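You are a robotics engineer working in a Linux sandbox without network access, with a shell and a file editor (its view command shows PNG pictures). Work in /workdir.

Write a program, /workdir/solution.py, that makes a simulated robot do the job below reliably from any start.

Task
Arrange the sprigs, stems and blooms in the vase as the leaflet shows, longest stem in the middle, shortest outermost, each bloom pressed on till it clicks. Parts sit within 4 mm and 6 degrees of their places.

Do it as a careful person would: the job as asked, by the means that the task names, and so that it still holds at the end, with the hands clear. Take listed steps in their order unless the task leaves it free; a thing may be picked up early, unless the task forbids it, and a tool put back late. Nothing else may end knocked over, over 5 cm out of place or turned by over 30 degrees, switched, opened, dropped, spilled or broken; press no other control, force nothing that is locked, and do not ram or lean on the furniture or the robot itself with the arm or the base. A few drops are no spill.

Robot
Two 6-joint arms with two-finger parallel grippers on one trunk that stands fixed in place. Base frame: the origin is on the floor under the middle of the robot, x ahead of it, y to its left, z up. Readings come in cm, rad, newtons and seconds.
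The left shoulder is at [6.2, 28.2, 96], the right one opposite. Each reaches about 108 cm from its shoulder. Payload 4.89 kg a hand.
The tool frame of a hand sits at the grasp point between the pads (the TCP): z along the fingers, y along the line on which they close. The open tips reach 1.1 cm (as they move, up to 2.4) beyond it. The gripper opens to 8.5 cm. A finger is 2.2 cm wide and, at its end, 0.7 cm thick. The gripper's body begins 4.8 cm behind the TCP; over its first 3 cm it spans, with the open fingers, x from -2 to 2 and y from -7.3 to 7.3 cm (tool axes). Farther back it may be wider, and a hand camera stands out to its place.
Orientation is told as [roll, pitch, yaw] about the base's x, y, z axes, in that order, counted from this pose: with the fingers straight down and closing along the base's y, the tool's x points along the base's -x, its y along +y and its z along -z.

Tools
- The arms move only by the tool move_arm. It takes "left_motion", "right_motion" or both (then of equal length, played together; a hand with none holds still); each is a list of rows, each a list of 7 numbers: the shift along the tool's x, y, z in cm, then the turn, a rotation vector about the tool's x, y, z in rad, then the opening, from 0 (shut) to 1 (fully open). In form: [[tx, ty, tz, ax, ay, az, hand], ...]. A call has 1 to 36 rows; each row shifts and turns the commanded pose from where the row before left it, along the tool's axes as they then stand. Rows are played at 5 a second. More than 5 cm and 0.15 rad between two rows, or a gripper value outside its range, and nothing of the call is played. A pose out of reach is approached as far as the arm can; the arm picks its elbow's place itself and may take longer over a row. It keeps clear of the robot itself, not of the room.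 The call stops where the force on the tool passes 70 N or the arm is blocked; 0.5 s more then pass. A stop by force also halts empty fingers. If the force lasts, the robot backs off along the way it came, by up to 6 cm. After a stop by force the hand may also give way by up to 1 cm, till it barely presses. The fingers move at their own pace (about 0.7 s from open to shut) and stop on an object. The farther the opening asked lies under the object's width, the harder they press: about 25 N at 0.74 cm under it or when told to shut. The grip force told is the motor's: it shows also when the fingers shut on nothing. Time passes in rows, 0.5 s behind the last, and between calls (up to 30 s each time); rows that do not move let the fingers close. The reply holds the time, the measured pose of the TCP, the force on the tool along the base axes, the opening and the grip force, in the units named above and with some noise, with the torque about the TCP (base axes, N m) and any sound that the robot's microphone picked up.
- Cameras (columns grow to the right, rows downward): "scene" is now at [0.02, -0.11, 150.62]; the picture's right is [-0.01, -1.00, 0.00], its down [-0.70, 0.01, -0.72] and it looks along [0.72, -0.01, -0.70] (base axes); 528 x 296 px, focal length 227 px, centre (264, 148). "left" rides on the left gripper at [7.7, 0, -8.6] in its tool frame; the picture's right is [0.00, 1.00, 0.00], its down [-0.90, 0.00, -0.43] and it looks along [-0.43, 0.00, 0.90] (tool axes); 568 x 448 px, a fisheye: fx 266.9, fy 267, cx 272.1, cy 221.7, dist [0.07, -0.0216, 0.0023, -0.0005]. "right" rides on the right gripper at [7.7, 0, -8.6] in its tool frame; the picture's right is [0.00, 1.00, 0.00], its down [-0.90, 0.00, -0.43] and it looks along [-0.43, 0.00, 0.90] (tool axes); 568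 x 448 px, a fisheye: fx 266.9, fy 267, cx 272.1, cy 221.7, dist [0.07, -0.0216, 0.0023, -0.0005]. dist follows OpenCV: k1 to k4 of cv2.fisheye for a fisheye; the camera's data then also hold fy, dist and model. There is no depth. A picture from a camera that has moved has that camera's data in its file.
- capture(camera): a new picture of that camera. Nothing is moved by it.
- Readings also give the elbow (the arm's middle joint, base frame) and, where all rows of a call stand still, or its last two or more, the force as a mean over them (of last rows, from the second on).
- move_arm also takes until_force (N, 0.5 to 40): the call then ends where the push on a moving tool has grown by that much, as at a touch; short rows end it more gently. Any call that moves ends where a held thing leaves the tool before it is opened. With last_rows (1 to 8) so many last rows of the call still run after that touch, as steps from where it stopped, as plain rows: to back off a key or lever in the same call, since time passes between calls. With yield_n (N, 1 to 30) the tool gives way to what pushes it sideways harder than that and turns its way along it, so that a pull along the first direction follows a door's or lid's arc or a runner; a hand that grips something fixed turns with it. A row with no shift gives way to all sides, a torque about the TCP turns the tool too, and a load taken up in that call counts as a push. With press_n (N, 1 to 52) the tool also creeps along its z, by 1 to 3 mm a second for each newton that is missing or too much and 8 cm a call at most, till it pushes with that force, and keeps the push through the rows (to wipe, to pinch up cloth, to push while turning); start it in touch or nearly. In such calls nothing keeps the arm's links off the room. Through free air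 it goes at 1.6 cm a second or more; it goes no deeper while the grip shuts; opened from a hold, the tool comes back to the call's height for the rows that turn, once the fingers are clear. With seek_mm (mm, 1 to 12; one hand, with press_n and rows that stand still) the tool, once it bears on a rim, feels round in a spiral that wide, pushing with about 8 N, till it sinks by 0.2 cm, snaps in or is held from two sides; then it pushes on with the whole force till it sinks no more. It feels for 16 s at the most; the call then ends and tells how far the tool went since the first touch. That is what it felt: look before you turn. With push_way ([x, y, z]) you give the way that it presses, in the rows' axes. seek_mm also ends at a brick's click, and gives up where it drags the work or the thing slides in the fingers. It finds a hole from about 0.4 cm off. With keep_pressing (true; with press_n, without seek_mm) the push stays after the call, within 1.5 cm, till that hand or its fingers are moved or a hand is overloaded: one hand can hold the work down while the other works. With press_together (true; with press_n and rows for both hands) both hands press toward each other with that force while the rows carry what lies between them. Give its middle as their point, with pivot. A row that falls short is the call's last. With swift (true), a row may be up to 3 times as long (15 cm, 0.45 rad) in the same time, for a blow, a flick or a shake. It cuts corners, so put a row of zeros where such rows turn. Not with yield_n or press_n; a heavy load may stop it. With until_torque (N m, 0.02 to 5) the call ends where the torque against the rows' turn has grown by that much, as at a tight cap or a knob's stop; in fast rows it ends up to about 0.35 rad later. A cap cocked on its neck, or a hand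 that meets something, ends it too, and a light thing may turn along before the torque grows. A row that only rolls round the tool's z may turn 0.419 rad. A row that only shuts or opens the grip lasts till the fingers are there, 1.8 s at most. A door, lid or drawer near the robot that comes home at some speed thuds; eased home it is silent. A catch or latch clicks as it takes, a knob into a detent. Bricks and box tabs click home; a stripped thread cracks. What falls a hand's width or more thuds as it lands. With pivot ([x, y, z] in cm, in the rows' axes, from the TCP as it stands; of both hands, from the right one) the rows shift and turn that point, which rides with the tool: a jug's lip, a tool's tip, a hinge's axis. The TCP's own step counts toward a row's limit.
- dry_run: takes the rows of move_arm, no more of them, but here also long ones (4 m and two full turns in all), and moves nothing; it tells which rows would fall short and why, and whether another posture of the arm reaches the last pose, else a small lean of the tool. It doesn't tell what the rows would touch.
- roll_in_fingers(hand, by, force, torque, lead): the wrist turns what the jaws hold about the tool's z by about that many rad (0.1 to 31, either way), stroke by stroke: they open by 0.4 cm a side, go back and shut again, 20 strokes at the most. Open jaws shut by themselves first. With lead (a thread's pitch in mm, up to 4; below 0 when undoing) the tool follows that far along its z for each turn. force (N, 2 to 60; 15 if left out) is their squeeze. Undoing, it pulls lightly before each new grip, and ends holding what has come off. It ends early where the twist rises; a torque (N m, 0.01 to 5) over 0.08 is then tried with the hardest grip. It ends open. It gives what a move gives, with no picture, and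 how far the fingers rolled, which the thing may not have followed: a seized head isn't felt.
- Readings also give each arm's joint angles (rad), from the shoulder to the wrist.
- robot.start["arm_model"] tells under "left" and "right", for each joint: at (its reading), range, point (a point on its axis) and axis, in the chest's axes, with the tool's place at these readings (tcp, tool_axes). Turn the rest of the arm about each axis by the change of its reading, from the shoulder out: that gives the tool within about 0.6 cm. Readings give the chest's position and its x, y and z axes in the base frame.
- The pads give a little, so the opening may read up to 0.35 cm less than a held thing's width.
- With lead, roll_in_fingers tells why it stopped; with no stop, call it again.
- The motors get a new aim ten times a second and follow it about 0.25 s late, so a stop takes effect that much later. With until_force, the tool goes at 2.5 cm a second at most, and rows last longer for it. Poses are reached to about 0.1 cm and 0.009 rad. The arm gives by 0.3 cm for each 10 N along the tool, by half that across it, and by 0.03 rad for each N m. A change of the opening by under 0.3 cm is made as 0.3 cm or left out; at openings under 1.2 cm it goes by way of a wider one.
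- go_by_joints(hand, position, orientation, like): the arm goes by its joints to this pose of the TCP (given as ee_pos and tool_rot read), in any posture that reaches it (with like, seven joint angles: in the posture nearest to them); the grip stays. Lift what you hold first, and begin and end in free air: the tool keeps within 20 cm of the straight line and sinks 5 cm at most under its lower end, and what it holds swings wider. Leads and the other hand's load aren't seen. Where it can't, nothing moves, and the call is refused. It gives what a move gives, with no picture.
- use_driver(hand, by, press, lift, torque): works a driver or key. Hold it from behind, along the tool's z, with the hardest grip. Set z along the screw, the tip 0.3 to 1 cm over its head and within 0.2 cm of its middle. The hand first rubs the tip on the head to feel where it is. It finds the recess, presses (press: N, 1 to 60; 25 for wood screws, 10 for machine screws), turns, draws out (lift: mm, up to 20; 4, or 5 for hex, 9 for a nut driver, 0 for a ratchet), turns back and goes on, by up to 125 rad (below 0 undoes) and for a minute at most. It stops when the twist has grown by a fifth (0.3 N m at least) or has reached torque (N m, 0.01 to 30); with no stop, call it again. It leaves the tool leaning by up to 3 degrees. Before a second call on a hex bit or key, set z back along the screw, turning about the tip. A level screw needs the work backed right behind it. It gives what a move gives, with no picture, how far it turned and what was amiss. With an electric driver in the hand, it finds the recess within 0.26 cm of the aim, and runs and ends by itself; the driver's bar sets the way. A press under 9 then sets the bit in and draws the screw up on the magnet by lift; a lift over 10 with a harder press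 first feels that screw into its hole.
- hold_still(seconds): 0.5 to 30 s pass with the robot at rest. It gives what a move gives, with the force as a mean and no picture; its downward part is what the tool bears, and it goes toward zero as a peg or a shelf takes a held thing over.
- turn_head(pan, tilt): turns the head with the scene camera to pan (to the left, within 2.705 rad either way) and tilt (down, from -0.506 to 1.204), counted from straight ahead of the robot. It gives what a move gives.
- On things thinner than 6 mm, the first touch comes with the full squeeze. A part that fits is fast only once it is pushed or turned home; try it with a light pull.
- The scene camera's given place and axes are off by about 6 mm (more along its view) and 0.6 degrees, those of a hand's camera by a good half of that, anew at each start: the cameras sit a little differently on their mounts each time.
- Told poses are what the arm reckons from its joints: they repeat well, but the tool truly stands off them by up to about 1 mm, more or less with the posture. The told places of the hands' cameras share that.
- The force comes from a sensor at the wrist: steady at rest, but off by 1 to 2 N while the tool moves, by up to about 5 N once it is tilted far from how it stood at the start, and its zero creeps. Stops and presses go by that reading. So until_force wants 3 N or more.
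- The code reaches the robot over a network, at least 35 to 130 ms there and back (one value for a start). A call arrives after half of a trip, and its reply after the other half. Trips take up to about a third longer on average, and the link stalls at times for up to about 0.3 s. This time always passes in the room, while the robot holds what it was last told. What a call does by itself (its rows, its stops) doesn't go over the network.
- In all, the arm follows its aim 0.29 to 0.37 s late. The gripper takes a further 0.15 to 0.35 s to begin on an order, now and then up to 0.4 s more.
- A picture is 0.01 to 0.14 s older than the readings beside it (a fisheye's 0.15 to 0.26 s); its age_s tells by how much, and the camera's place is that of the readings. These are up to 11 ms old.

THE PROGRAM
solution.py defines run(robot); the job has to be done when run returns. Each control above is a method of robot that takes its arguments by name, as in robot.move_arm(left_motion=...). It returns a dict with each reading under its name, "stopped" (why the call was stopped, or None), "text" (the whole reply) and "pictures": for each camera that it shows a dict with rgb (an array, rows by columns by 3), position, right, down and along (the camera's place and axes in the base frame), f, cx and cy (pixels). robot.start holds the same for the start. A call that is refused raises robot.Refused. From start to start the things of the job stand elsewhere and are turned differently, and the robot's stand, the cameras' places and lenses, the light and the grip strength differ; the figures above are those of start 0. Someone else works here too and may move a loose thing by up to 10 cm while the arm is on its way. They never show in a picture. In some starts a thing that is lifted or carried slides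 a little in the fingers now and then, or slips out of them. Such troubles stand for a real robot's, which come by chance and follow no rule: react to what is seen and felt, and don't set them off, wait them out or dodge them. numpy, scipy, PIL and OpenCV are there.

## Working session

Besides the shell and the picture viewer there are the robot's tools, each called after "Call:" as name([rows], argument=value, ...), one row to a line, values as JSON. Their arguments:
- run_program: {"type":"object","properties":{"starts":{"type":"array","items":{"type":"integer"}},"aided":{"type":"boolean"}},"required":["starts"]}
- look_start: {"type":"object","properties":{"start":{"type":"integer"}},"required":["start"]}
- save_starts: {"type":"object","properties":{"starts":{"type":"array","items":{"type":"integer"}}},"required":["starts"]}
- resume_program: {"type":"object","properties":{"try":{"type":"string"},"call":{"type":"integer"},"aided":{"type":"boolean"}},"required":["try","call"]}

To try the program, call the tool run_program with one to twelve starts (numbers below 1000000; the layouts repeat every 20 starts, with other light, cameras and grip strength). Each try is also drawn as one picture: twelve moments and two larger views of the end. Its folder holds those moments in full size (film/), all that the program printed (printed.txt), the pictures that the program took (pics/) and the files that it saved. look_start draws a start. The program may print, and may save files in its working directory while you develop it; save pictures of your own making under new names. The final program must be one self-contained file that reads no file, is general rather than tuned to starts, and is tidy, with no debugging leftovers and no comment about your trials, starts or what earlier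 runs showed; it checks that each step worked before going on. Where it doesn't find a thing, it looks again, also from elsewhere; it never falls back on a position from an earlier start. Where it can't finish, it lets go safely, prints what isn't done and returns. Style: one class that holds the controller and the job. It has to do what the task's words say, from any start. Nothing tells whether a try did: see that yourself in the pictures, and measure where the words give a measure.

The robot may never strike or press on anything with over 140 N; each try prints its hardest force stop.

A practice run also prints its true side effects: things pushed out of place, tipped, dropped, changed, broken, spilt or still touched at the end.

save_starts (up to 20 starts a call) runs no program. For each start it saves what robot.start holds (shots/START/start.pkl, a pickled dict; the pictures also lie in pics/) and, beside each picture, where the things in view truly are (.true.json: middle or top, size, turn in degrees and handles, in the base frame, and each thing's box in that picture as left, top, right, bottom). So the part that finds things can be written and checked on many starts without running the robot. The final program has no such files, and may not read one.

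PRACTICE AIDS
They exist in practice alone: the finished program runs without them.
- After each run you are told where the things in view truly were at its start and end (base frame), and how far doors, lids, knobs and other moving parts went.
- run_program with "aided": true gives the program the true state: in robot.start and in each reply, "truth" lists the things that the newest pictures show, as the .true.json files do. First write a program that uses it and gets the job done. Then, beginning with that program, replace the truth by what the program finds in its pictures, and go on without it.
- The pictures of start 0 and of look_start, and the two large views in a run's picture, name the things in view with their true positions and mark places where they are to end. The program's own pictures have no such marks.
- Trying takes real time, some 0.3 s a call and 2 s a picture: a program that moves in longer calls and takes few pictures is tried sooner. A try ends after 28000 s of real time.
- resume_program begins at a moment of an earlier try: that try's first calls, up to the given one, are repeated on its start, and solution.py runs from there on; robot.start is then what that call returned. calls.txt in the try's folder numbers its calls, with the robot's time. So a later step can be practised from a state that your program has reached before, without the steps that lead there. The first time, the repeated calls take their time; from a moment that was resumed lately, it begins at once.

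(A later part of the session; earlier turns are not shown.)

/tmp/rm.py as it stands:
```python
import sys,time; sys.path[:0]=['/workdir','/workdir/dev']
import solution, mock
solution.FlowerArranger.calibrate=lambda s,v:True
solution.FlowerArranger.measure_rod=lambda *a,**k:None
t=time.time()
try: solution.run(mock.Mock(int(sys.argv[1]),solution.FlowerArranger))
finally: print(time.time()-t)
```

```bash
cd /workdir && cat src/45_boards* src/55_parts*; cat dev/t4.py dev/t2.py dev/dbg.py dev/build.sh dev/sm.sh dev/lg.sh dev/final.py
```

```text
    # ---------------------------------------------------------------- finding the boards and the leaflet

    def edge_map(self, views, height, cell):
        """The workplace from above at some height: bright against its surroundings above zero, dark below."""
        x, y = np.meshgrid(*[np.arange(*span, cell) for span in WORKPLACE.T], indexing="ij")
        points = np.stack([x, y, 0 * x + self.table + height], -1)
        total, count = 0, 0.5
        for view in views:
            light = np.log(self.sample(view, view.rgb.mean(-1), points) + 15)
            seen = norm(points - view.frame[:3, 3]) < 55
            seen &= self.sample(view, np.float32(view.labels >= 0), points) == 0
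            seen[seen] = self.open_to(view, points[seen])
            around = [cv2.GaussianBlur(np.float32(image), (0, 0), 0.9 / cell) for image in (light * seen, seen)]
            total = total + seen * np.clip((light - around[0] / (around[1] + 1e-3)) / 0.12, -1, 1)
            count = count + seen
        return np.float32(total / count), points

    @staticmethod
    def fit_edges(edges, points, allowed, inside, degrees):
        """The pose of a bright shape on an edge map, or None; `inside` tells how deep in the shape points lie."""
        cell = points[1, 0, 0] - points[0, 0, 0]
        offsets = np.arange(-int(27 / cell), int(27 / cell) + 1) * cell
        grid = np.stack(np.meshgrid(offsets, offsets, [0.0], indexing="ij"), -1)[:, :, 0]
        best = (0.38, None)
        for rotation in turn(np.outer(np.radians(degrees), UP)):
            depth = inside(grid @ rotation)
            kernel = np.float32(depth * np.exp(-depth ** 2 / 0.4))
            scores = allowed * cv2.filter2D(edges, -1, kernel / np.abs(kernel).sum(), borderType=cv2.BORDER_CONSTANT)
            if scores.max() > best[0]:
                near = norm(points - points[np.unravel_index(scores.argmax(), scores.shape)]) < 0.7
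                weights = (scores[near] - 0.7 * scores.max()).clip(0)
                best = scores.max(), pose(rotation, np.average(points[near], 0, weights))
        log('   edges', round(best[0], 2), best[1] is not None and best[1][:3, 3])
        return best[1]

    def spot_boards(self, views):
        """Finds the stems' cradle left of the vase and the blooms' board right of it, if the views show them."""
        edges, points = self.edge_map(views, BOARD_TOP, 0.25)
        for name, side, half, rails in (
                ("stems", 1, (10, 12), [((x, 0, 0.8), (0.45, 11.5, 0.8)) for x in (-4, 4)]),
                ("blooms", -1, (11, 12), [((7.5, 0, 1.1), (1.35, 11.15, 1.1))])):
            top = self.fit_edges(edges, points, side * (points[..., 1] - self.vase[1, 3]) > 0,
                                 lambda at: (half - np.abs(at[..., :2])).min(-1), range(-45, 46))
            if top is not None:
                shapes = [((0, 0, -BOARD_TOP / 2), (*half, BOARD_TOP / 2))] + rails
                self.boards[name] = [(top @ pose(position=centre), np.array(size)) for centre, size in shapes]
        return len(self.boards) == 2

    def spot_leaflet(self, views):
        """Finds the foot of the leaflet behind the vase, if the views show it."""
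        edges, points = self.edge_map(views, 0.2, 0.4)
        for frame, half in self.boxes()[1:]:
            edges[self.from_box(np.insert(points, 3, 2.0, -1), frame, half) < 0] = 0
        foot = self.fit_edges(
            edges, points, (points[..., 0] > self.vase[0, 3]) & (np.abs(points[..., 1] - self.vase[1, 3]) < 25),
            lambda at: np.select([np.abs(at[..., 1]) < 21, np.abs(at[..., 1]) < 26], [at[..., 0], -at[..., 0]], 9),
            range(-30, 31))
        if foot is not None:
            self.leaflet = self.leaflet_box(foot)
        return foot is not None

    def follow_vase(self):
        """Finds the vase by its outline, also when it is full. Tells whether it has been moved."""
        views = self.look_over(self.vase[:3, 3], 10, 4)
        if not views:
            return False
        vase, self.vase = self.vase, None
        edges, points = self.edge_map(views, 2 * VASE_HALF[2], 0.25)
        yaw = np.degrees(np.arctan2(vase[1, 0], vase[0, 0]))
        top = self.fit_edges(edges, points, norm(points - vase[:3, 3]) < 18,
                             lambda at: (VASE_HALF[:2] - np.abs(at[..., :2])).min(-1), yaw + np.arange(-60, 61))
        self.vase = vase
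        moved = top is not None and norm(carry(top - vase, HOLES)).max() > 0.5
        if moved:
            self.move_vase(top)
        return moved

    def move_vase(self, top):
        """Takes note of a new pose of the vase, which all placed parts share."""
        for part in self.parts:
            if part.placed:
                part.frame = top @ np.linalg.inv(self.vase) @ part.frame
        self.vase = top

    def refine_vase(self, views, hole):
        """Corrects the vase's pose by its open holes. Tells whether the views show it where it is expected."""
        filled = {part.hole for part in self.parts if part.placed}
        sightings = [(view, index, pixel) for view in views
                     for index, pixel in zip(*self.ring_pixels(view, self.vase, 0.6)) if index not in filled]
        if len({id(view) for view, _, _ in sightings}) < 2 or all(index != hole for _, index, _ in sightings):
            return False

        def moved(x):
            return self.vase @ pose(turn(x[3] * UP), x[:3])

        def misfit(x):
            errors = [(self.pixels(view, carry(moved(x), HOLES[index])) - pixel) * (1 if index == hole else 0.4)
                      for view, index, pixel in sightings]
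            return np.r_[np.ravel(errors), 0.3 * x / [0.3, 0.3, 0.1, 0.02]]

        fit = least_squares(misfit, np.zeros(4), loss="soft_l1")
        log('   vase', fit.x, len(sightings), np.abs(fit.fun).max())
        self.move_vase(moved(fit.x))
        return True

    # ---------------------------------------------------------------- finding loose parts

    @staticmethod
    def silhouette(view, colour):
        """How many pixels each pixel lies outside the patches of a colour; inside them, below zero."""
        if colour not in view.outside:
            mask = view.labels == list(COLOURS).index(colour)
            if colour != "green":
                patches, _ = ndimage.label(ndimage.binary_fill_holes(view.labels > 0))
                shares = np.bincount(patches.ravel(), mask.ravel()) / np.bincount(patches.ravel())
                mask = ndimage.binary_fill_holes(ndimage.binary_opening(mask, iterations=1))
                mask = (mask & (shares[patches] > 0.12)) | (shares[patches] > 0.6)
            view.outside[colour] = np.where(mask, 0.5 - cv2.distanceTransform(np.uint8(mask), cv2.DIST_L2, 5),
                                            cv2.distanceTransform(np.uint8(~mask), cv2.DIST_L2, 5).clip(max=999) - 0.5)
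        return view.outside[colour]

    def beyond(self, view, colour, points):
        """How far points lie outside a colour's patches in a view, in cm; NaN where the view can't tell."""
        at = self.pixels(view, points)
        far = norm(points - view.frame[:3, 3])
        gaps = ndimage.map_coordinates(self.silhouette(view, colour), at.T[::-1], order=1) * far / view.lens["f"]
        behind = (ndimage.map_coordinates(view.labels, at.T[::-1], order=0) >= 0) & (gaps > 0.1)
        return np.where(self.in_picture(view.lens, at) & (far < 50) & ~behind, gaps, np.nan)

    def hull(self, views, colour, points, slack):
        """Those points that nearly all views show in a colour, and how deep in its patches they lie."""
        gaps = np.array([self.beyond(view, colour, points) for view in views])
        likely = ((gaps < slack).sum(0) >= 2) & (self.from_box(np.insert(points, 3, 0.5, -1), *self.leaflet) > 0)
        points, gaps = points[likely], gaps[:, likely]
        for view, row in zip(views, gaps):
            row[~self.open_to(view, points)] = np.nan
        hits, misses = gaps < slack, gaps >= slack
        eyes = np.array([view.frame[:3, 3] for view in views])
        spread = 1 - norm((unit(eyes[:, None] - points) * hits[..., None]).sum(0)) / hits.sum(0).clip(1)
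        keep = (hits.sum(0) >= 3) & (3 * misses.sum(0) <= hits.sum(0)) & (spread > 0.02)
        return points[keep], -np.where(hits, gaps, 0).sum(0)[keep] / (hits | misses).sum(0)[keep]

    def coarse_grid(self):
        spans = (*WORKPLACE.T, (self.table + 0.45, self.table + TALLEST))
        return np.transpose(combinations(*[np.arange(*span, 0.9) for span in spans]))

    def spot_bloom(self, views, colour):
        """The frame of a loose bloom, or None."""
        points, depth = self.hull(views, colour, self.coarse_grid(), 0.0)
        if not len(points) or depth.max() < 0.7:
            return None
        near = norm(points - points[depth.argmax()]) < 2
        middle = np.average(points[near], 0, depth[near] ** 2)
        return self.measure_bloom(views, colour, line_frame(middle - CUP_MIDDLE * UP, UP), any_way=True)

    def spot_rods(self, views):
        """The sprigs and stems that aren't known yet, each as its name (None if unclear) and its frame."""
        points, _ = self.hull(views, "green", self.coarse_grid(), 0.8)
        points = (points[:, None] + np.transpose(combinations(*[(-0.3, 0, 0.3)] * 3))).reshape(-1, 3)
        points = points[self.between(np.insert(points, 3, 0.5, -1)[:, None], self.standing_balls()) > 0]
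        points, depth = self.hull(views, "green", points, 0.05)
        marks, rods, taken = np.arange(-18, 18, 0.3), [], np.vstack([np.zeros(3), self.standing_balls()[:, :3]])
        while len(points) > 25:
            merit = np.minimum(depth, 0.25) + 0.1
            a, b = points[self.random.choice(len(points), (2, 40000), p=merit / merit.sum())]
            apart = np.flatnonzero(np.abs(norm(a - b) - 5.5) < 2.5)[:2500]
            if not len(apart):
                break
            lines = a[apart, None] + marks[:, None] * unit(b - a)[apart, None]
            off, nearest = cKDTree(points).query(lines, distance_upper_bound=0.45)
            runs = self.middle_runs(off < 0.45, 5)
            best = (runs * np.r_[merit, 0][nearest] * np.maximum(0.9 - off, 0)).sum(1).argmax()
            line = lines[best, runs[best]]
            if len(line) < 18:
                break
            name, frame = self.fit_rod(views, line)
            rest = distances(points, line).min(1) > 0.8
            heights = np.arange(0, LENGTHS.get(name, 6.0) - PIN, 0.3)
            axis = on_axis(frame, heights)
            if np.median(distances(axis, taken).min(1)) > 1:
                rods.append((name, frame))
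                if name:
                    taken = np.vstack([taken, axis])
                    rest &= (distances(points, axis) > np.where((heights > 7.5) & (name == "sprig"), 2.4, 1.2)).all(1)
            log('rod', line[0], line[-1], len(line) * .3, name, len(rods))
            points, depth = points[rest], depth[rest]
        return rods

    @staticmethod
    def middle_runs(rows, bridge):
        """Of each row of truth values, the run through its middle, with short breaks bridged."""
        runs, _ = ndimage.label(ndimage.binary_closing(rows, np.ones((1, bridge))), [[0, 0, 0], [1, 1, 1], [0, 0, 0]])
        return (runs > 0) & (runs == runs[:, rows.shape[1] // 2, None])

    def fit_rod(self, views, line):
        """The name (None if unclear) and the frame of the sprig or stem that lies about a line of points."""
        rough, half = line_frame(line.mean(0), unit(line[-1] - line[0])), norm(line[-1] - line[0]) / 2
        frame = self.align_rod(views, rough, (-half, half), [])
        frame = rough if frame is None else frame
        marks = np.arange(-15, 15, 0.1)
        points, depth = self.hull(views, "green", on_axis(frame, marks), 0.0)
        girth = np.zeros(len(marks))
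        girth[np.rint(((points - frame[:3, 3]) @ frame[:3, 2] - marks[0]) / 0.1).astype(int)] = depth + 1e-3
        run = self.middle_runs(girth[None] > 0, 25)[0]
        marks, girth = marks[run], girth[run]
        unclear = None, frame @ pose(position=-3 * UP)
        if len(marks) < 60:
            return unclear
        log('   ', frame is rough, marks[[0, -1]], girth[::5])
        if np.sort(girth)[-10] < 0.33:
            name = min(("short", "medium", "long"), key=lambda name: abs(LENGTHS[name] - PIN - np.ptp(marks)))
            green = LENGTHS[name] - PIN
            fits = frame is not rough and abs(np.ptp(marks) - green) < 0.9
            return (name, frame @ pose(position=(marks.mean() - green / 2) * UP)) if fits else unclear
        steep = abs(frame[2, 2]) > 0.9
        way = np.sign(frame[2, 2] if steep else girth @ (marks - marks.mean()))
        foot, axis = on_axis(frame, marks[0 if way > 0 else -1]), way * frame[:3, 2]
        if steep:
            foot = foot + axis * (self.table + BOARD_TOP - foot[2]) / axis[2]
        return "sprig", line_frame(foot, axis)


def restore(tap, name):
    job = tap.job = FlowerArranger.__new__(FlowerArranger)
    job.__dict__.update(_pk.load(open(name, 'rb'))); job.robot, job.state = tap, tap.start
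    for p in job.parts: p.__dict__.setdefault('upright', False)
    for h in HANDS: job.opening[h] = 0.0 if job.state[h + '_grip_force'] > 10 else job.gap(h) / FULL_GAP
    return job
def run(robot):
    t0 = _tm.time(); tap = Tap(robot); job = restore(tap, '/workdir/runs/018_start22/job044.pkl')
    stem, bloom = job.parts[11], job.parts[12]
    job.vase[:2, 3] += np.array([79.82, 9.79]) - job.place_of(stem)[:2, 3]
    stem.placed, stem.frame, bloom.placed, bloom.frame = True, job.place_of(stem), True, job.place_of(bloom)
    hand = 'left'
    def note(*a):
        job.state = tap.hold_still(seconds=.5)
        T = [(t['name'][:5], np.array(t['centre']) - [*job.place_of(bloom)[:2, 3], 0], t['tilt']) for t in job.state['truth'] if t['centre'][2] > 82 and ('bloom' in t['name'] or 'stem' in t['name'])]
        log('X', *a, *[f'{n} {c} t{t}' for n, c, t in T])
    job.withdraw(hand); job.set_gap(hand, IDLE_GAP); note('start')
    for k in range(2):
        if not job.clicked: job.push_home(hand, bloom); note('pushed', job.clicked)
    def lean(): return np.r_[np.array([t['centre'] for t in job.state['truth'] if 'orange' in t['name']][0])[:2] - job.place_of(bloom)[:2, 3], 0]
    for k, extra in enumerate((0, .15, .3, .15, .3, 0)):
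        if np.linalg.norm(lean()) < .33:
            a = job.random.uniform(0, 6.3)
            job.tip(bloom, lean(), np.array([np.cos(a), np.sin(a), 0])); note('tipped', np.cos(a), np.sin(a))
        hand, tool, way = job.plan_nudge(bloom, lean())
        job.set_gap(hand, NUDGE_GAP); start = shifted(tool, -NUDGE_RUN * way)
        job.bring(hand, job.inverse(hand, start)[0]); job.settle(hand, shifted(tool, -1.1 * way))
        for at in (-.4, -.2, extra):
            job.slide(hand, shifted(tool, at * way), 0.06, rest=1, until_force=5)
            off = (job.tool(hand) - tool)[:3, 3]; side = np.cross(UP, way)
            log('X   at', round(off @ way, 2), round(off @ side, 2), round(off[2], 2), 'gap', job.gap(hand), 'bloom', round(lean() @ way, 2), round(lean() @ side, 2), job.state['stopped'])
        job.slide(hand, shifted(start, -way), 0.3); note('after')
    print('real', round(_tm.time() - t0), 'sim', job.state['time'])

def run(robot):
    t0 = _tm.time(); c0 = _tm.process_time()
    tap = Tap(robot); job = tap.job = FlowerArranger(tap)
    step = job.do_step
    def do_step(part):
        if not part.placed:
            log('STEP', part.name, part.hole, 'call', tap.n, 'cpu', round(_tm.process_time() - c0))
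            save(job, f'job{tap.n:03d}.pkl')
        return step(part)
    job.do_step = do_step
    job.run()
    print('real', round(_tm.time() - t0), 'cpu', round(_tm.process_time() - c0), 'sim', job.state['time'], 'calls', tap.n)

# ======================= development wrapper
import pickle as _pk, time as _tm
np.set_printoptions(precision=2, suppress=True, linewidth=200)
def log(*a): print(*a, file=open('log.txt', 'a'))
class Tap:
    def __init__(s, robot):
        s.r = robot; s.start = robot.start; s.Refused = robot.Refused; s.n = 0; s.last = robot.start; s.job = None
    def __getattr__(s, name):
        def call(**kw):
            r = getattr(s.r, name)(**kw); s.n += 1
            if name == 'capture':
                p = r['pictures'][kw['camera']]
                _pk.dump(dict(picture=p, hand=kw['camera'], state={k: v for k, v in s.last.items() if k not in ('pictures', 'text')}, truth=r.get('truth'),
                              fix=s.job and s.job.lens_fix, vase=s.job and s.job.vase), open(f'c{s.n:03d}.pkl', 'wb'))
                log(s.n, 'capture', kw['camera'])
            elif 'time' in r:
                s.last = r
                extra = [l for l in r['text'].split('\n') if not l.startswith(('left_', 'right_', 'chest', 'head', 'time', 'left j', 'right j', 'stopped'))]
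                hs = [h for h in HANDS if h + '_motion' in kw] or HANDS
                log(s.n, name[:4], 't', r['time'], {k: (len(v) if 'motion' in k else v) for k, v in kw.items()},
                    *[f"| {h[0]} {np.round(r[h + '_ee_pos'], 2).tolist()} {np.round(r[h + '_tool_rot'], 3).tolist()} F{r[h + '_wrist_force']} gap {r[h + '_finger_gap']} {r[h + '_grip_force']}" for h in hs], r['stopped'] or '', extra or '')
            return r
        return call
def said(job):
    return [l for l in job.state['text'].split('\n') if not l.startswith(('left_', 'right_', 'chest', 'head', 'time', 'left j', 'right j'))]
def tr(job, key, zmin=0):
    return [(t['name'], t['centre'], t['yaw'], t['tilt']) for t in (job.state.get('truth') or []) if key in t['name'] and t['centre'][2] > zmin]
def rpy(r, p=(0, 0, 0)):
    return pose(Rotation.from_euler('xyz', np.radians(r)).as_matrix() * [-1, 1, -1], np.array(p, float))
def save(job, name):
    _pk.dump({k: v for k, v in job.__dict__.items() if k not in ('robot', 'state', 'do_step')}, open(name, 'wb'))
#!/bin/bash
# build.sh [extra files]: src + extras -> solution.py ; src alone -> dev/sol.py
cd /workdir; cat src/*.py > dev/sol.py; cat src/*.py "$@" > solution.py; python3 -m py_compile solution.py
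#!/bin/bash
# sm.sh rundir : one line per step
grep -E "^[0-9]+ (move|capture)|^STEP|ENTER|^AIM|^LEAN|^NUDGE|^TIP|^PUSH|LOST|moved|hand-over|^APART|^LAY|FINISH|INSPECT|^PLAN|^HOVER|thud" runs/$1/log.txt | sed -E "s/array//g; s/np.float64//g; s/[][(),']/ /g; s/  */ /g" | awk '
/^[0-9]+ (move|capture)/{c=$1; if($0~/thud/) printf " THUD@%s", c; if($0~/held thing left/) printf " LEFT@%s", c; if($0~/70 N|blocked/) printf " HARD@%s", c; next}
/^STEP/{printf "\n%s %s:", c, $2; n=$2} /^PLAN/{printf " P%.1f%s", $9, substr($10,1,1)} /^HOVER/{if($3=="inf") printf " Hinf"}
/^AIM/{printf " A%s%s", $2, ($NF=="None"?"x":"")} /ENTER/{if($(NF-1)=="True"&&$NF>.5) printf " in"; else printf " %s%s", ($(NF-1)=="True"?"f":""), $NF}
/^LEAN/{if($2!=n){printf " | %s %s", c, $2; n=$2}; if($3=="None") printf " L?"; else printf " L%.2f", sqrt($3*$3+$4*$4)} /^NUDGE/{printf " n"} /^TIP/{printf " TIP"} /^PUSH/{printf " PUSH%.1f", $3}
/LOST/{printf " LOST@%s", c} /^ moved/{printf " moved-%s@%s", $2, c} /hand-over/{printf " HO%s", ($NF=="None"?"x":"")} /^APART/{printf " APART"} /^LAY/{printf " LAY"}
/FINISH/{if($4<.8||$4=="nan") printf " F%.1f", $4; if($3=="False" && $2~/pink|red|yellow|purple|orange/) printf " NOCLICK"} /INSPECT/{if($3<.85||$3=="nan") printf " I-%s%.1f", $2, $3} END{print ""}'
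#!/bin/bash
# lg.sh rundir fromcall tocall : compact log
awk -v a=$2 -v b=$3 '/^[0-9]+ (move|capture|hold)/{n=$1} n>=a && n<=b' runs/$1/log.txt | grep -vE "^rod|^    (True|False)|^ +[0-9.]+ +[0-9.]+ |edges|^ [0-9]\.[0-9 ]" | sed "s/array//g; s/np.float64//g; s/_motion//g; s/'//g; s/  */ /g; s/the force on the tool changed by as much as was asked.*nearly/FORCE/; s/stopped in row \([0-9]*\) ([a-z]* hand): the force on the tool changed.*\(heard: [a-z]*\)/STOP\1 \2/; s/stopped in row \([0-9]*\) ([a-z]* hand): the force on the tool changed.*/STOP\1/" | cut -c1-${4:-190}
import glob,re,ast
s=''.join(open(f).read() for f in sorted(glob.glob('/workdir/src/*.py')))
s=''.join(l for l in s.splitlines(True) if not re.match(r'\s*(for part in parts: )?log\(',l))
assert not re.search(r'(?<![\w.])log\(',s)
s=re.sub(r'\n+def run\(robot\):','\n\n\ndef run(robot):',s)
s=re.sub(r'\n{3,}(    )',r'\n\n\1',s)
s=re.sub(r'([^\n])\n(    # -{20})',r'\1\n\n\2',s)
ast.parse(s); open('/workdir/solution.py','w').write(s.rstrip()+'\n'); print(s.count('\n'),'lines; longest',max(map(len,s.split('\n'))))
```

```bash
cd /workdir && dev/sm.sh 026_start61; ls runs/026_start61 | head -80 | tr '\n' ' '; dev/lg.sh 026_start61 205 275 220
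```

```text
43 sprig: P1.9r A2 in
66 sprig: P2.4r A2 in
87 sprig: P0.0l P2.4r LAY P0.0l P2.2r LAY P0.0l P2.1r LAY P12.7r Hinf HO APART A2 in
177 short: P2.6l Hinf HO A2 in
207 short: P2.9l Hinf LEFT@214 LOST@214 P7.8l P0.0l P0.0l P0.0l P0.0l P0.0l P0.0l
c004.pkl c006.pkl c008.pkl c010.pkl c012.pkl c015.pkl c017.pkl c019.pkl c021.pkl c023.pkl c025.pkl c028.pkl c030.pkl c032.pkl c034.pkl c036.pkl c039.pkl c041.pkl c043.pkl c045.pkl c051.pkl c053.pkl c065.pkl c068.pkl c074.pkl c076.pkl c086.pkl c090.pkl c098.pkl c100.pkl c102.pkl c105.pkl c113.pkl c115.pkl c117.pkl c120.pkl c128.pkl c130.pkl c132.pkl c134.pkl c141.pkl c143.pkl c153.pkl c158.pkl c160.pkl c162.pkl c164.pkl c176.pkl c179.pkl c185.pkl c187.pkl c196.pkl c198.pkl c206.pkl c210.pkl c218.pkl c220.pkl c222.pkl c224.pkl c226.pkl c228.pkl c230.pkl c237.pkl c239.pkl c241.pkl c243.pkl c245.pkl c247.pkl c249.pkl c251.pkl c253.pkl c255.pkl c257.pkl c259.pkl c261.pkl c263.pkl c265.pkl c267.pkl c269.pkl c271.pkl 205 move t 494.9 {right: 5} | r [79.49, 15.16, 92.12] [0.003, -0.258, 0.63] F[0.3, 0.0, -0.2] gap 1.19 0.1 
206 capture right
207 move t 496.3 {right: 1} | r [79.49, 15.17, 92.14] [0.003, -0.258, 0.63] F[0.2, 0.0, -0.2] gap 1.89 0.1 
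 FINISH short False 1.0
STEP short 4 call 207 cpu 85
PLAN short [90.95 36.85 76.44] [0.96 0.28 0.01] 2.9023555772741014 left [94.45 37.85 77.77] [ 0.01 0. -1. ]
208 move t 501.6 {right: 15} | r [56.52, -33.56, 113.4] [-0.016, -0.199, -0.003] F[0.3, 0.2, -0.9] gap 1.89 0.0 
209 move t 505.2 {left: 14} | l [94.59, 37.61, 83.46] [-0.004, -0.012, 0.27] F[-0.5, 0.7, 0.4] gap 1.89 0.1 
210 capture left
211 move t 508.4 {left: 6, until_force: 7} | l [94.43, 37.88, 77.76] [-0.002, -0.005, 0.284] F[0.1, 0.6, 0.2] gap 1.89 0.1 
212 move t 509.9 {left: 1} | l [94.43, 37.87, 77.76] [-0.002, -0.007, 0.285] F[-0.2, 0.1, 0.5] gap 0.51 25.9 
213 move t 511.6 {left: 5} | l [94.41, 37.89, 82.75] [-0.002, -0.007, 0.285] F[-0.4, 0.4, -0.3] gap 0.51 26.6 
HOVER left inf
214 move t 513.7 {left: 20} | l [94.12, 16.5, 88.96] [-0.012, -0.148, -0.065] F[-0.3, 1.6, -0.1] gap 0.0 23.5 stopped in row 6 (left hand): the held thing left the tool; the commanded pose is now the measured one 
 LOST short 0.0
215 move t 515.0 {left: 1} | l [94.13, 16.51, 88.96] [-0.012, -0.15, -0.065] F[0.2, 1.3, -0.2] gap 1.19 0.1 
216 move t 516.4 {left: 1} | l [94.13, 16.51, 88.96] [-0.012, -0.15, -0.065] F[-0.4, 1.6, -0.5] gap 1.89 0.0 
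217 move t 518.3 {left: 5} | l [89.37, 16.39, 98.89] [0.0, -0.126, 0.004] F[-0.1, 0.8, 0.0] gap 1.89 0.2 
218 capture left
219 move t 521.8 {left: 13} | l [89.75, 9.12, 93.18] [-0.386, -0.297, 1.557] F[-1.0, 1.7, -0.9] gap 1.89 0.0 
220 capture left
221 move t 524.9 {left: 11} | l [95.54, 21.29, 95.39] [0.194, 0.389, 2.435] F[-0.1, 1.0, -1.2] gap 1.89 0.1 
222 capture left
223 move t 530.1 {left: 5} | l [86.42, 13.51, 99.67] [0.154, 0.302, 2.412] F[0.3, 0.8, -0.3] gap 1.89 0.1 
224 capture left
225 move t 533.8 {left: 14} | l [80.08, 10.29, 95.14] [-0.249, -0.066, 0.745] F[-0.2, 1.4, -0.2] gap 1.89 0.0 
226 capture left
227 move t 537.5 {left: 14} | l [85.87, 28.55, 86.76] [0.003, 0.831, 1.574] F[1.2, 0.2, -1.3] gap 1.89 0.1 
228 capture left
 pin short [0.4 7.82]
 found short [97.38 30.24 74.53] [-0.91 -0.41 -0. ] (([87.89, 26.02, 74.51]), ([0.91, 0.41, 0. ]), (0.9555555555555556))
PLAN short [87.89 26.02 74.51] [0.91 0.41 0. ] 7.793776122380269 left [89.83 26.58 76.64] [-0.05 0.12 -0.99]
229 move t 546.4 {left: 13} | l [90.13, 25.9, 82.15] [0.126, -0.002, 0.421] F[-0.1, 0.9, 0.3] gap 1.89 0.0 
230 capture left
231 move t 549.5 {left: 6, until_force: 7} | l [89.86, 26.58, 76.67] [0.133, -0.004, 0.42] F[-0.5, -0.3, 2.1] gap 1.89 0.0 
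232 move t 551.0 {left: 9, until_force: 3.3} | l [89.87, 26.58, 76.67] [0.133, -0.004, 0.42] F[-0.2, -0.1, 1.2] gap 1.89 0.1 STOP4
233 move t 552.5 {left: 1} | l [89.87, 26.53, 76.91] [0.133, -0.005, 0.42] F[-0.1, 0.1, 5.8] gap 0.0 19.1 
234 move t 554.3 {left: 1} | l [89.87, 26.54, 76.93] [0.133, -0.004, 0.42] F[0.1, 0.5, 0.8] gap 1.89 0.0 
235 move t 556.0 {left: 5} | l [90.11, 25.87, 82.07] [0.133, -0.004, 0.42] F[0.1, 0.9, 0.0] gap 1.89 0.0 
236 move t 558.2 {left: 6} | l [88.07, 28.37, 95.48] [0.0, -0.129, 0.004] F[0.1, 0.8, -0.6] gap 1.89 0.1 
237 capture left
238 move t 561.5 {left: 12} | l [90.57, 19.53, 93.58] [-0.003, -0.393, 1.306] F[-0.4, 1.6, 0.4] gap 1.89 0.0 
239 capture left
240 move t 564.7 {left: 11} | l [93.05, 30.4, 95.96] [0.093, 0.243, 2.388] F[0.6, 0.6, -0.4] gap 1.89 0.0 
241 capture left
 pin short [0.04 3.28]
 found short [97.28 30.53 74.38] [-0.91 -0.41 -0. ] (([87.82, 26.25, 74.34]), ([0.91, 0.41, 0. ]), (1.0))
PLAN short [87.82 26.25 74.34] [0.91 0.41 0. ] inf left [88.59 27.84 74.35] [ 0.81 -0.58 0. ]
242 move t 570.9 {left: 3} | l [92.17, 29.31, 96.17] [-0.002, 0.218, 2.358] F[0.0, 1.5, -0.1] gap 1.89 0.0 
243 capture left
244 move t 573.9 {left: 11} | l [90.63, 19.69, 93.58] [-0.005, -0.391, 1.312] F[0.1, 1.1, 0.1] gap 1.89 0.1 
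245 capture left
246 move t 577.3 {left: 12} | l [83.74, 28.6, 93.56] [-0.002, -0.393, 0.008] F[-0.2, 1.4, -0.8] gap 1.89 0.1 
247 capture left
 pin short [3.42 0.05]
 found short [87.83 26.25 74.37] [0.91 0.41 0. ] (([87.82, 26.25, 74.36]), ([0.91, 0.41, 0. ]), (1.0))
PLAN short [87.82 26.25 74.36] [0.91 0.41 0. ] inf left [88.58 27.83 74.37] [ 0.81 -0.58 0. ]
248 move t 586.7 {left: 3} | l [83.85, 28.61, 93.55] [-0.002, -0.384, 0.0] F[0.0, 1.3, -0.6] gap 1.89 0.0 
249 capture left
250 move t 589.2 {left: 8} | l [89.97, 37.94, 93.23] [-0.379, -0.304, -0.541] F[1.1, 0.4, -0.7] gap 1.89 0.0 
251 capture left
252 move t 593.6 {left: 17} | l [90.85, 22.85, 95.03] [-0.173, 0.476, -2.421] F[-0.4, 1.3, -0.1] gap 1.89 0.0 
253 capture left
254 move t 602.1 {left: 8} | l [88.28, 21.51, 88.49] [0.171, 0.043, -1.826] F[-0.2, 1.1, 0.2] gap 1.89 0.1 
255 capture left
256 move t 604.2 {left: 6} | l [92.27, 32.48, 86.48] [0.002, -0.395, -1.565] F[0.6, 0.4, 0.2] gap 1.89 0.0 
257 capture left
258 move t 606.8 {left: 8} | l [87.21, 28.82, 86.15] [0.373, -0.295, -1.031] F[-0.5, 1.9, -1.4] gap 1.89 0.1 
259 capture left
 pin short [0.12 2.03]
 found short [97.04 30.47 74.44] [-0.91 -0.41 -0.01] (([87.79, 26.27, 74.32]), ([0.91, 0.41, 0.01]), (1.0))
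PLAN short [87.79 26.27 74.32] [0.91 0.41 0.01] inf left [88.55 27.86 74.34] [ 0.81 -0.58 0.01]
260 move t 618.6 {left: 6} | l [87.07, 28.1, 95.13] [0.255, -0.068, -0.738] F[-0.5, 1.9, -0.3] gap 1.89 0.1 
261 capture left
262 move t 621.5 {left: 10} | l [93.01, 37.73, 93.56] [0.002, -0.391, -1.567] F[0.8, 1.1, -0.4] gap 1.89 0.1 
263 capture left
264 move t 624.5 {left: 10} | l [92.96, 26.47, 96.1] [-0.087, 0.237, -2.382] F[-1.0, 1.5, 0.1] gap 1.89 0.1 
265 capture left
266 move t 632.5 {left: 7} | l [88.75, 22.49, 89.1] [0.147, -0.04, -1.832] F[0.4, 1.0, 0.5] gap 1.89 0.2 
267 capture left
268 move t 634.7 {left: 6} | l [92.39, 32.4, 86.47] [-0.005, -0.393, -1.565] F[0.2, 1.0, 0.0] gap 1.89 0.0 
269 capture left
270 move t 639.6 {left: 19} | l [95.07, 19.88, 87.73] [0.704, -0.331, -0.107] F[-0.7, 1.0, 0.1] gap 1.89 0.0 
271 capture left
 pin short [3.14 0.27]
 found short [87.57 26.16 74.25] [0.91 0.41 0.01] (([87.79, 26.26, 74.25]), ([0.91, 0.41, 0.01]), (1.0))
PLAN short [87.79 26.26 74.25] [0.91 0.41 0.01] inf left [88.55 27.84 74.27] [ 0.81 -0.58 0.01]
272 move t 651.1 {left: 8} | l [87.88, 28.58, 95.51] [-0.003, -0.131, 0.005] F[0.1, 0.5, 0.1] gap 1.89 0.1 
273 capture left
274 move t 655.5 {left: 17} | l [87.31, 49.57, 89.57] [0.005, 0.831, 1.84] F[0.8, 0.1, -0.9] gap 1.89 0.1 
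275 capture left
```

```bash
cd /workdir && cat dev/off.py dev/rm.py dev/ed.py
```

```text
import sys,pickle,glob,json,time,os
sys.path.insert(0,'/workdir/dev')
os.system('cat /workdir/src/*.py > /workdir/dev/sol.py')
from sol import *
import sol; sol.log=lambda *a: None
np.set_printoptions(precision=2,suppress=True,linewidth=200)
def job_for(s):
    return FlowerArranger(SimpleNamespace(start=pickle.load(open(f'/workdir/shots/{s%20}/start.pkl','rb')),Refused=RuntimeError))
def view_of(job,f,fix=True):
    c=pickle.load(open(f,'rb'))
    job.state=c['state']
    if 'picture' in c:
        if fix and c['fix']: job.lens_fix=c['fix']
        v=job.make_view(c['hand'],c['picture'])
    else: v=job.make_view(c['hand'],c)
    v.state=c['state']; v.truth=c.get('truth'); v.vase=c.get('vase'); v.file=f
    return v
def loaded(jobfile, capfile=None, start=0):
    job=FlowerArranger.__new__(FlowerArranger); job.__dict__.update(pickle.load(open(jobfile,'rb')))
    if 'lens' not in job.__dict__: job.lens=pickle.load(open(f'/workdir/shots/{start}/start.pkl','rb'))['pictures']
    if 'leaflet' not in job.__dict__: job.leaflet=job.leaflet_box(pose(position=[130,5,74]),60)
    if capfile: job.state=pickle.load(open(capfile,'rb'))['state']
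    return job
def dataset(d):
    import re
    d='/workdir/runs/'+d; job=loaded(d+'/job.pkl'); job.truth=pickle.load(open(d+'/truth.pkl','rb')); groups={}; key='calib'
    import mock
    for t in mock.truth_of(int(d.split('start')[-1])):
        if not any(u['name']==t['name'] and np.linalg.norm(np.subtract(u['centre'],t['centre']))<1 for u in job.truth): job.truth.append(t)
    for l in open(d+'/log.txt'):
        w=l.split()
        if w[0]=='SURVEY': key='survey'
        elif w[0]=='LEAFLET': key='leaflet'
        elif w[0]=='CLOSE': key=(w[1]+' '+w[2],tuple(json.loads(l[l.index('['):l.index(']')+1])))
        elif w[1]=='capture':
            v=view_of(job,f'{d}/c{int(w[0]):03d}.pkl',fix=False); groups.setdefault(key,[]).append(v)
    return job,groups
SETS=sorted(os.path.basename(d) for d in glob.glob('/workdir/runs/01[56]_*'))
def grid(ims,cols,out='/tmp/a.png'):
    ims=[np.clip(i,0,255).astype(np.uint8) for i in ims]
    while len(ims)%cols: ims.append(0*ims[0])
    cv2.imwrite(out,np.vstack([np.hstack(ims[i:i+cols]) for i in range(0,len(ims),cols)])[...,::-1])
def true_frame(t):
    c=np.array(t['centre'],float); R=turn(np.radians(t['yaw'])*UP); n=t['name']
    L=LENGTHS['sprig' if 'sprig' in n else 'bloom' if 'bloom' in n else n.split()[0]]
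    return c,L,t['tilt']
# rm.py SETNUM... : whole job on the kinematic mock, parts as detected in the survey set
import sys; sys.path.insert(0,'/workdir/dev')
from off import *
import sol, mock
V='v' in sys.argv
sol.log=lambda *a: print(*a) if V or a[0] in('PLAN','HOVER') and 'q' not in sys.argv else None
for d in SETS:
    if d[-2:] not in sys.argv[1:]: continue
    n=int(d[-2:]); old,g=dataset(d); vs=g['calib']+g['survey']
    m=mock.Mock(n,FlowerArranger); job=FlowerArranger(m)
    job.vase,job.table,job.lens_fix=old.vase,old.table,old.lens_fix
    f=f'/tmp/p_{d}.pkl'
    if not os.path.exists(f):
        job.spot_boards(vs); job.spot_leaflet(vs); job.identify(vs+sum([v for k,v in g.items() if isinstance(k,tuple)],[]))
        pickle.dump((job.boards,job.leaflet,[p.frame for p in job.parts]),open(f,'wb'))
    job.boards,job.leaflet,fr=pickle.load(open(f,'rb')); job.unexplored=0
    for p,F in zip(job.parts,fr): p.frame=F
    job.measure=lambda v,p,F:F if len(v)>1 else None
    job.measure_bloom=lambda v,c,F,**k:F
    job.align_rod=lambda v,F,*a,**k:F if len(v)>1 else None; sol.tr=lambda *a:''; job.stand_up=lambda *a:False
    job.refine_vase=lambda *a:True
    job.agreement=lambda *a:1.0
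    job.fingers_on=lambda *a:True
    job.search=lambda *a:print('SEARCH')
    job.make_view=lambda hand,pic:SimpleNamespace(frame=job.tool(hand)@job.mount[hand],screens=np.zeros((0,4)))
    mv=m.move_arm
    def move(**kw):
        r=mv(**kw)
        for h in HANDS:
            if h+'_motion' in kw:
                if job.held[h] and job.opening[h]==0: r[h+'_finger_gap']=job.width(job.held[h])
                if kw.get('until_force')==TOUCH_FORCE and job.held[h] and job.held[h].kind=='bloom': r['stopped']='x'
        if kw.get('until_force')==PRESS_FORCE: r['text']='heard: snap'
        return r
    m.move_arm=move
    for name in ('route','hand_over','aim','aim_apart','enter','meeting_place','lay_down'):
        def wrap(f=getattr(job,name),name=name):
            def w(*a,**k):
                t=time.time(); r=f(*a,**k); job.cnt[name]=job.cnt.get(name,0)+1
                if r is None or r is False: job.cnt[name+'_FAIL']=job.cnt.get(name+'_FAIL',0)+1
                return r
            return w
        setattr(job,name,wrap())
    print('=====',d,'vase',job.vase[:2,3],round(np.degrees(np.arctan2(job.vase[1,0],job.vase[0,0]))))
    for h in HANDS: job.set_gap(h,IDLE_GAP)
    for p in job.parts:
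        job.cnt={}; t0=time.time(); s0=job.state['time']
        if p.frame is None and not any(o.frame is not None and o.name==p.name for o in job.loose()):
            p.placed,p.frame=True,job.place_of(p); print(p.name,'not detected'); continue
        ok=job.do_step(p)
        print(f"{p.name:7}",ok,'cpu',round(time.time()-t0),'sim',round(job.state['time']-s0),job.cnt,flush=True)
        if not ok:
            for h in HANDS: job.held[h]=None
            p.placed,p.frame,p.in_hand=True,job.place_of(p),None
def sub(name,*pairs):
    import glob
    p=glob.glob(f'/workdir/src/{name}*')[0]; s=open(p).read()
    for a,b in zip(pairs[::2],pairs[1::2]):
        assert s.count(a)==1,(name,s.count(a),a)
        s=s.replace(a,b)
    open(p,'w').write(s)
def method(name,fn,new):
    """replace a whole method"""
    import glob,re
    p=glob.glob(f'/workdir/src/{name}*')[0]; s=open(p).read()
    m=re.search(r'(    @staticmethod\n)?    def '+fn+r'\(.*?\n\n(?=    (def |@|# ---))|(    @staticmethod\n)?    def '+fn+r'\(.*\Z',s,re.S); assert m,fn
    s=s[:m.start()]+(new.strip('\n')+'\n\n' if new.strip() else '')+s[m.end():]
    open(p,'w').write(s)
```

View /workdir/runs/026_start61/pics/241_left.png

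```text
The path /workdir/runs/026_start61/pics/241_left.png does not exist. Please provide a valid path.
```

```bash
cd /workdir && ls runs/026_start61/pics | tail -60 | tr '\n' ' '; ls runs/026_start61/film runs/026_start61/job*; dev/lg.sh 026_start61 87 135 220
```

```text
278_left.json 278_left.png 280_left.json 280_left.png 282_left.json 282_left.png 284_left.json 284_left.png 287_left.json 287_left.png 289_left.json 289_left.png 291_left.json 291_left.png 293_left.json 293_left.png 295_left.json 295_left.png 297_left.json 297_left.png 299_left.json 299_left.png 302_left.json 302_left.png 304_left.json 304_left.png 306_left.json 306_left.png 308_left.json 308_left.png 310_left.json 310_left.png 312_left.json 312_left.png 314_left.json 314_left.png 317_left.json 317_left.png 319_left.json 319_left.png 321_left.json 321_left.png 323_left.json 323_left.png 325_left.json 325_left.png 327_left.json 327_left.png 330_left.json 330_left.png 332_left.json 332_left.png 334_left.json 334_left.png 336_left.json 336_left.png 339_right.json 339_right.png 341_right.json 341_right.png runs/026_start61/job043.pkl
runs/026_start61/job066.pkl
runs/026_start61/job087.pkl
runs/026_start61/job177.pkl
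runs/026_start61/job207.pkl

runs/026_start61/film:
00_0s.png
01_26s.png
02_53s.png
03_83s.png
04_141s.png
05_180s.png
06_231s.png
07_296s.png
08_373s.png
09_463s.png
10_577s.png
11_724s.png
87 move t 210.1 {right: 1} | r [75.48, 7.64, 85.71] [-0.023, 1.051, -2.4] F[-0.6, -1.2, -2.1] gap 1.89 0.0 
 FINISH sprig False 1.0
STEP sprig 7 call 87 cpu 48
PLAN sprig [93.89 -5.14 74.47] [0.99 0.11 0.09] inf left [94.47 -4.03 74.54] [ 0.59 -0.81 0.05]
PLAN sprig [93.89 -5.14 74.47] [0.99 0.11 0.09] 2.4359040856026257 right [101.5 -4.59 77.33] [ 0.56 0.18 -0.81]
88 move t 213.0 {right: 1} | r [75.48, 7.64, 85.71] [-0.023, 1.051, -2.4] F[-0.8, -1.5, -2.0] gap 4.0 0.1 
89 move t 219.1 {right: 25} | r [98.37, -5.6, 81.8] [0.161, -0.614, 0.026] F[-0.4, -1.2, -0.9] gap 4.0 0.0 
90 capture right
91 move t 222.3 {right: 6, until_force: 7} | r [101.43, -4.53, 77.36] [0.161, -0.611, 0.026] F[-0.6, -0.7, -1.0] gap 4.0 0.2 
92 move t 223.9 {right: 1} | r [101.45, -4.54, 77.78] [0.16, -0.618, 0.026] F[-1.5, -0.6, 4.5] gap 1.49 29.3 
93 move t 225.6 {right: 5} | r [101.5, -4.55, 82.35] [0.161, -0.611, 0.026] F[-0.9, -0.8, -1.5] gap 1.49 29.1 
LAY []
94 move t 227.6 {right: 1} | r [101.5, -4.54, 82.37] [0.161, -0.611, 0.026] F[-1.1, -0.7, -1.4] gap 4.0 0.1 
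95 move t 229.3 {right: 5} | r [98.41, -5.54, 86.73] [0.161, -0.613, 0.026] F[-0.1, -1.0, -1.6] gap 4.0 0.1 
96 move t 230.6 {right: 1} | r [98.41, -5.54, 86.74] [0.161, -0.613, 0.026] F[-0.1, -1.2, -1.5] gap 1.92 0.0 
97 move t 232.6 {right: 5} | r [89.76, -4.67, 93.33] [-0.007, -0.386, 0.007] F[-0.6, -0.1, -1.7] gap 1.92 0.0 
98 capture right
99 move t 236.9 {right: 17} | r [93.47, -24.84, 89.9] [-0.007, 0.834, -1.84] F[-0.2, -1.0, -0.9] gap 1.92 0.1 
100 capture right
101 move t 239.5 {right: 8} | r [94.04, -4.09, 99.46] [0.187, 0.389, -2.283] F[-0.2, -0.3, -1.3] gap 1.92 0.1 
102 capture right
 found sprig [94.19 -5.66 75.48] [ 0.99 0.14 -0.05] (([92.72, -5.93, 75.19]), ([0.99, 0.15, 0.03]), (0.9807692307692307))
PLAN sprig [92.72 -5.93 75.19] [0.99 0.15 0.03] inf left [93.25 -4.8 75.21] [ 0.62 -0.78 0.01]
PLAN sprig [92.72 -5.93 75.19] [0.99 0.15 0.03] 2.1571394801525132 right [100.66 -4.96 77.22] [ 0.5 0.19 -0.84]
103 move t 247.2 {right: 1} | r [94.04, -4.12, 99.44] [0.187, 0.389, -2.283] F[0.1, -0.3, -1.4] gap 4.0 0.1 
104 move t 251.9 {right: 20} | r [97.9, -5.99, 81.83] [0.156, -0.544, 0.07] F[0.2, -0.8, -0.7] gap 4.0 0.0 
105 capture right
106 move t 255.0 {right: 6, until_force: 7} | r [100.61, -4.95, 77.16] [0.154, -0.546, 0.077] F[-0.1, -1.1, -1.4] gap 4.0 0.0 
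107 move t 256.4 {right: 1} | r [100.64, -4.88, 77.77] [0.155, -0.552, 0.077] F[-1.3, -0.1, 5.8] gap 1.49 28.7 
108 move t 258.1 {right: 5} | r [100.64, -4.91, 82.18] [0.154, -0.547, 0.077] F[0.0, -0.8, -0.8] gap 1.49 28.7 
LAY []
109 move t 260.0 {right: 1} | r [100.64, -4.91, 82.2] [0.154, -0.547, 0.077] F[-0.1, -0.8, -0.8] gap 4.0 0.0 
110 move t 261.8 {right: 5} | r [97.9, -6.01, 86.82] [0.155, -0.548, 0.077] F[-0.2, -0.7, -0.8] gap 4.0 0.1 
111 move t 263.1 {right: 1} | r [97.89, -5.99, 86.83] [0.154, -0.548, 0.077] F[-0.1, -0.6, -0.8] gap 1.92 0.1 
112 move t 265.0 {right: 5} | r [88.36, -5.24, 93.27] [-0.005, -0.392, 0.0] F[0.0, -0.7, -0.6] gap 1.92 0.1 
113 capture right
114 move t 267.7 {right: 8} | r [94.72, -14.67, 92.79] [0.379, -0.295, 0.543] F[0.6, 0.3, -0.8] gap 1.92 0.1 
115 capture right
116 move t 271.9 {right: 16} | r [92.21, -3.32, 99.09] [-0.171, 0.482, 2.284] F[-0.3, 0.4, -0.3] gap 1.92 0.0 
117 capture right
 found sprig [91.73 -4.25 74.26] [0.99 0.04 0.12] (([91.73, -4.28, 74.31]), ([0.99, 0.05, 0.11]), (1.0))
PLAN sprig [91.73 -4.28 74.31] [0.99 0.05 0.11] inf left [92.37 -3.21 74.38] [ 0.54 -0.84 0.05]
PLAN sprig [91.73 -4.28 74.31] [0.99 0.05 0.11] 2.0971057176479073 right [99.53 -3.86 76.98] [ 0.59 0.03 -0.81]
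118 move t 281.2 {right: 1} | r [92.22, -3.33, 99.08] [-0.171, 0.482, 2.284] F[-0.3, 0.5, -0.4] gap 4.0 0.0 
119 move t 285.8 {right: 19} | r [96.41, -3.99, 81.44] [0.0, -0.628, 0.054] F[-0.1, -0.5, -1.2] gap 4.0 0.0 
120 capture right
121 move t 288.9 {right: 6, until_force: 7} | r [99.45, -3.94, 76.93] [-0.002, -0.635, 0.056] F[-1.2, -0.7, -1.2] gap 4.0 0.0 
122 move t 290.2 {right: 1} | r [99.42, -3.88, 77.18] [-0.002, -0.637, 0.056] F[-3.2, -0.9, 1.7] gap 2.81 28.8 
123 move t 292.0 {right: 5} | r [99.45, -3.92, 81.89] [-0.002, -0.636, 0.056] F[0.2, -0.7, -1.3] gap 1.49 29.0 
LAY []
124 move t 294.4 {right: 1} | r [99.45, -3.92, 81.88] [-0.002, -0.636, 0.056] F[0.4, -0.8, -1.5] gap 4.0 0.0 
125 move t 296.1 {right: 5} | r [96.21, -4.1, 86.34] [-0.002, -0.636, 0.056] F[-0.6, -0.6, -1.6] gap 4.0 0.0 
126 move t 297.5 {right: 1} | r [96.21, -4.1, 86.36] [-0.002, -0.636, 0.056] F[-0.5, -0.6, -1.4] gap 1.92 0.0 
127 move t 299.4 {right: 5} | r [87.54, -4.25, 93.15] [-0.006, -0.387, 0.003] F[0.5, 0.5, -1.2] gap 1.92 0.1 
128 capture right
129 move t 302.0 {right: 8} | r [93.79, -13.82, 92.85] [0.373, -0.302, 0.541] F[0.5, -0.2, -0.5] gap 1.92 0.0 
130 capture right
131 move t 306.1 {right: 16} | r [91.42, -2.28, 99.17] [-0.169, 0.474, 2.288] F[-0.8, -0.1, -1.6] gap 1.92 0.0 
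132 capture right
 found sprig [91.63 -4.65 74.36] [0.9 0.42 0.08] (([91.7 , -4.61, 74.32]), ([0.9 , 0.42, 0.1 ]), (1.0))
PLAN sprig [91.7 -4.61 74.32] [0.9 0.42 0.1 ] 12.686473719327264 right [93.01 -4. 76.51] [ 0.32 0.15 -0.93]
133 move t 317.8 {right: 17} | r [91.24, -4.88, 81.62] [-0.001, -0.367, 0.434] F[-0.5, -0.5, -0.4] gap 1.92 0.0 
134 capture right
135 move t 320.9 {right: 6, until_force: 7} | r [92.92, -4.0, 76.63] [-0.001, -0.367, 0.434] F[1.2, -0.6, 0.0] gap 1.92 0.1 
```

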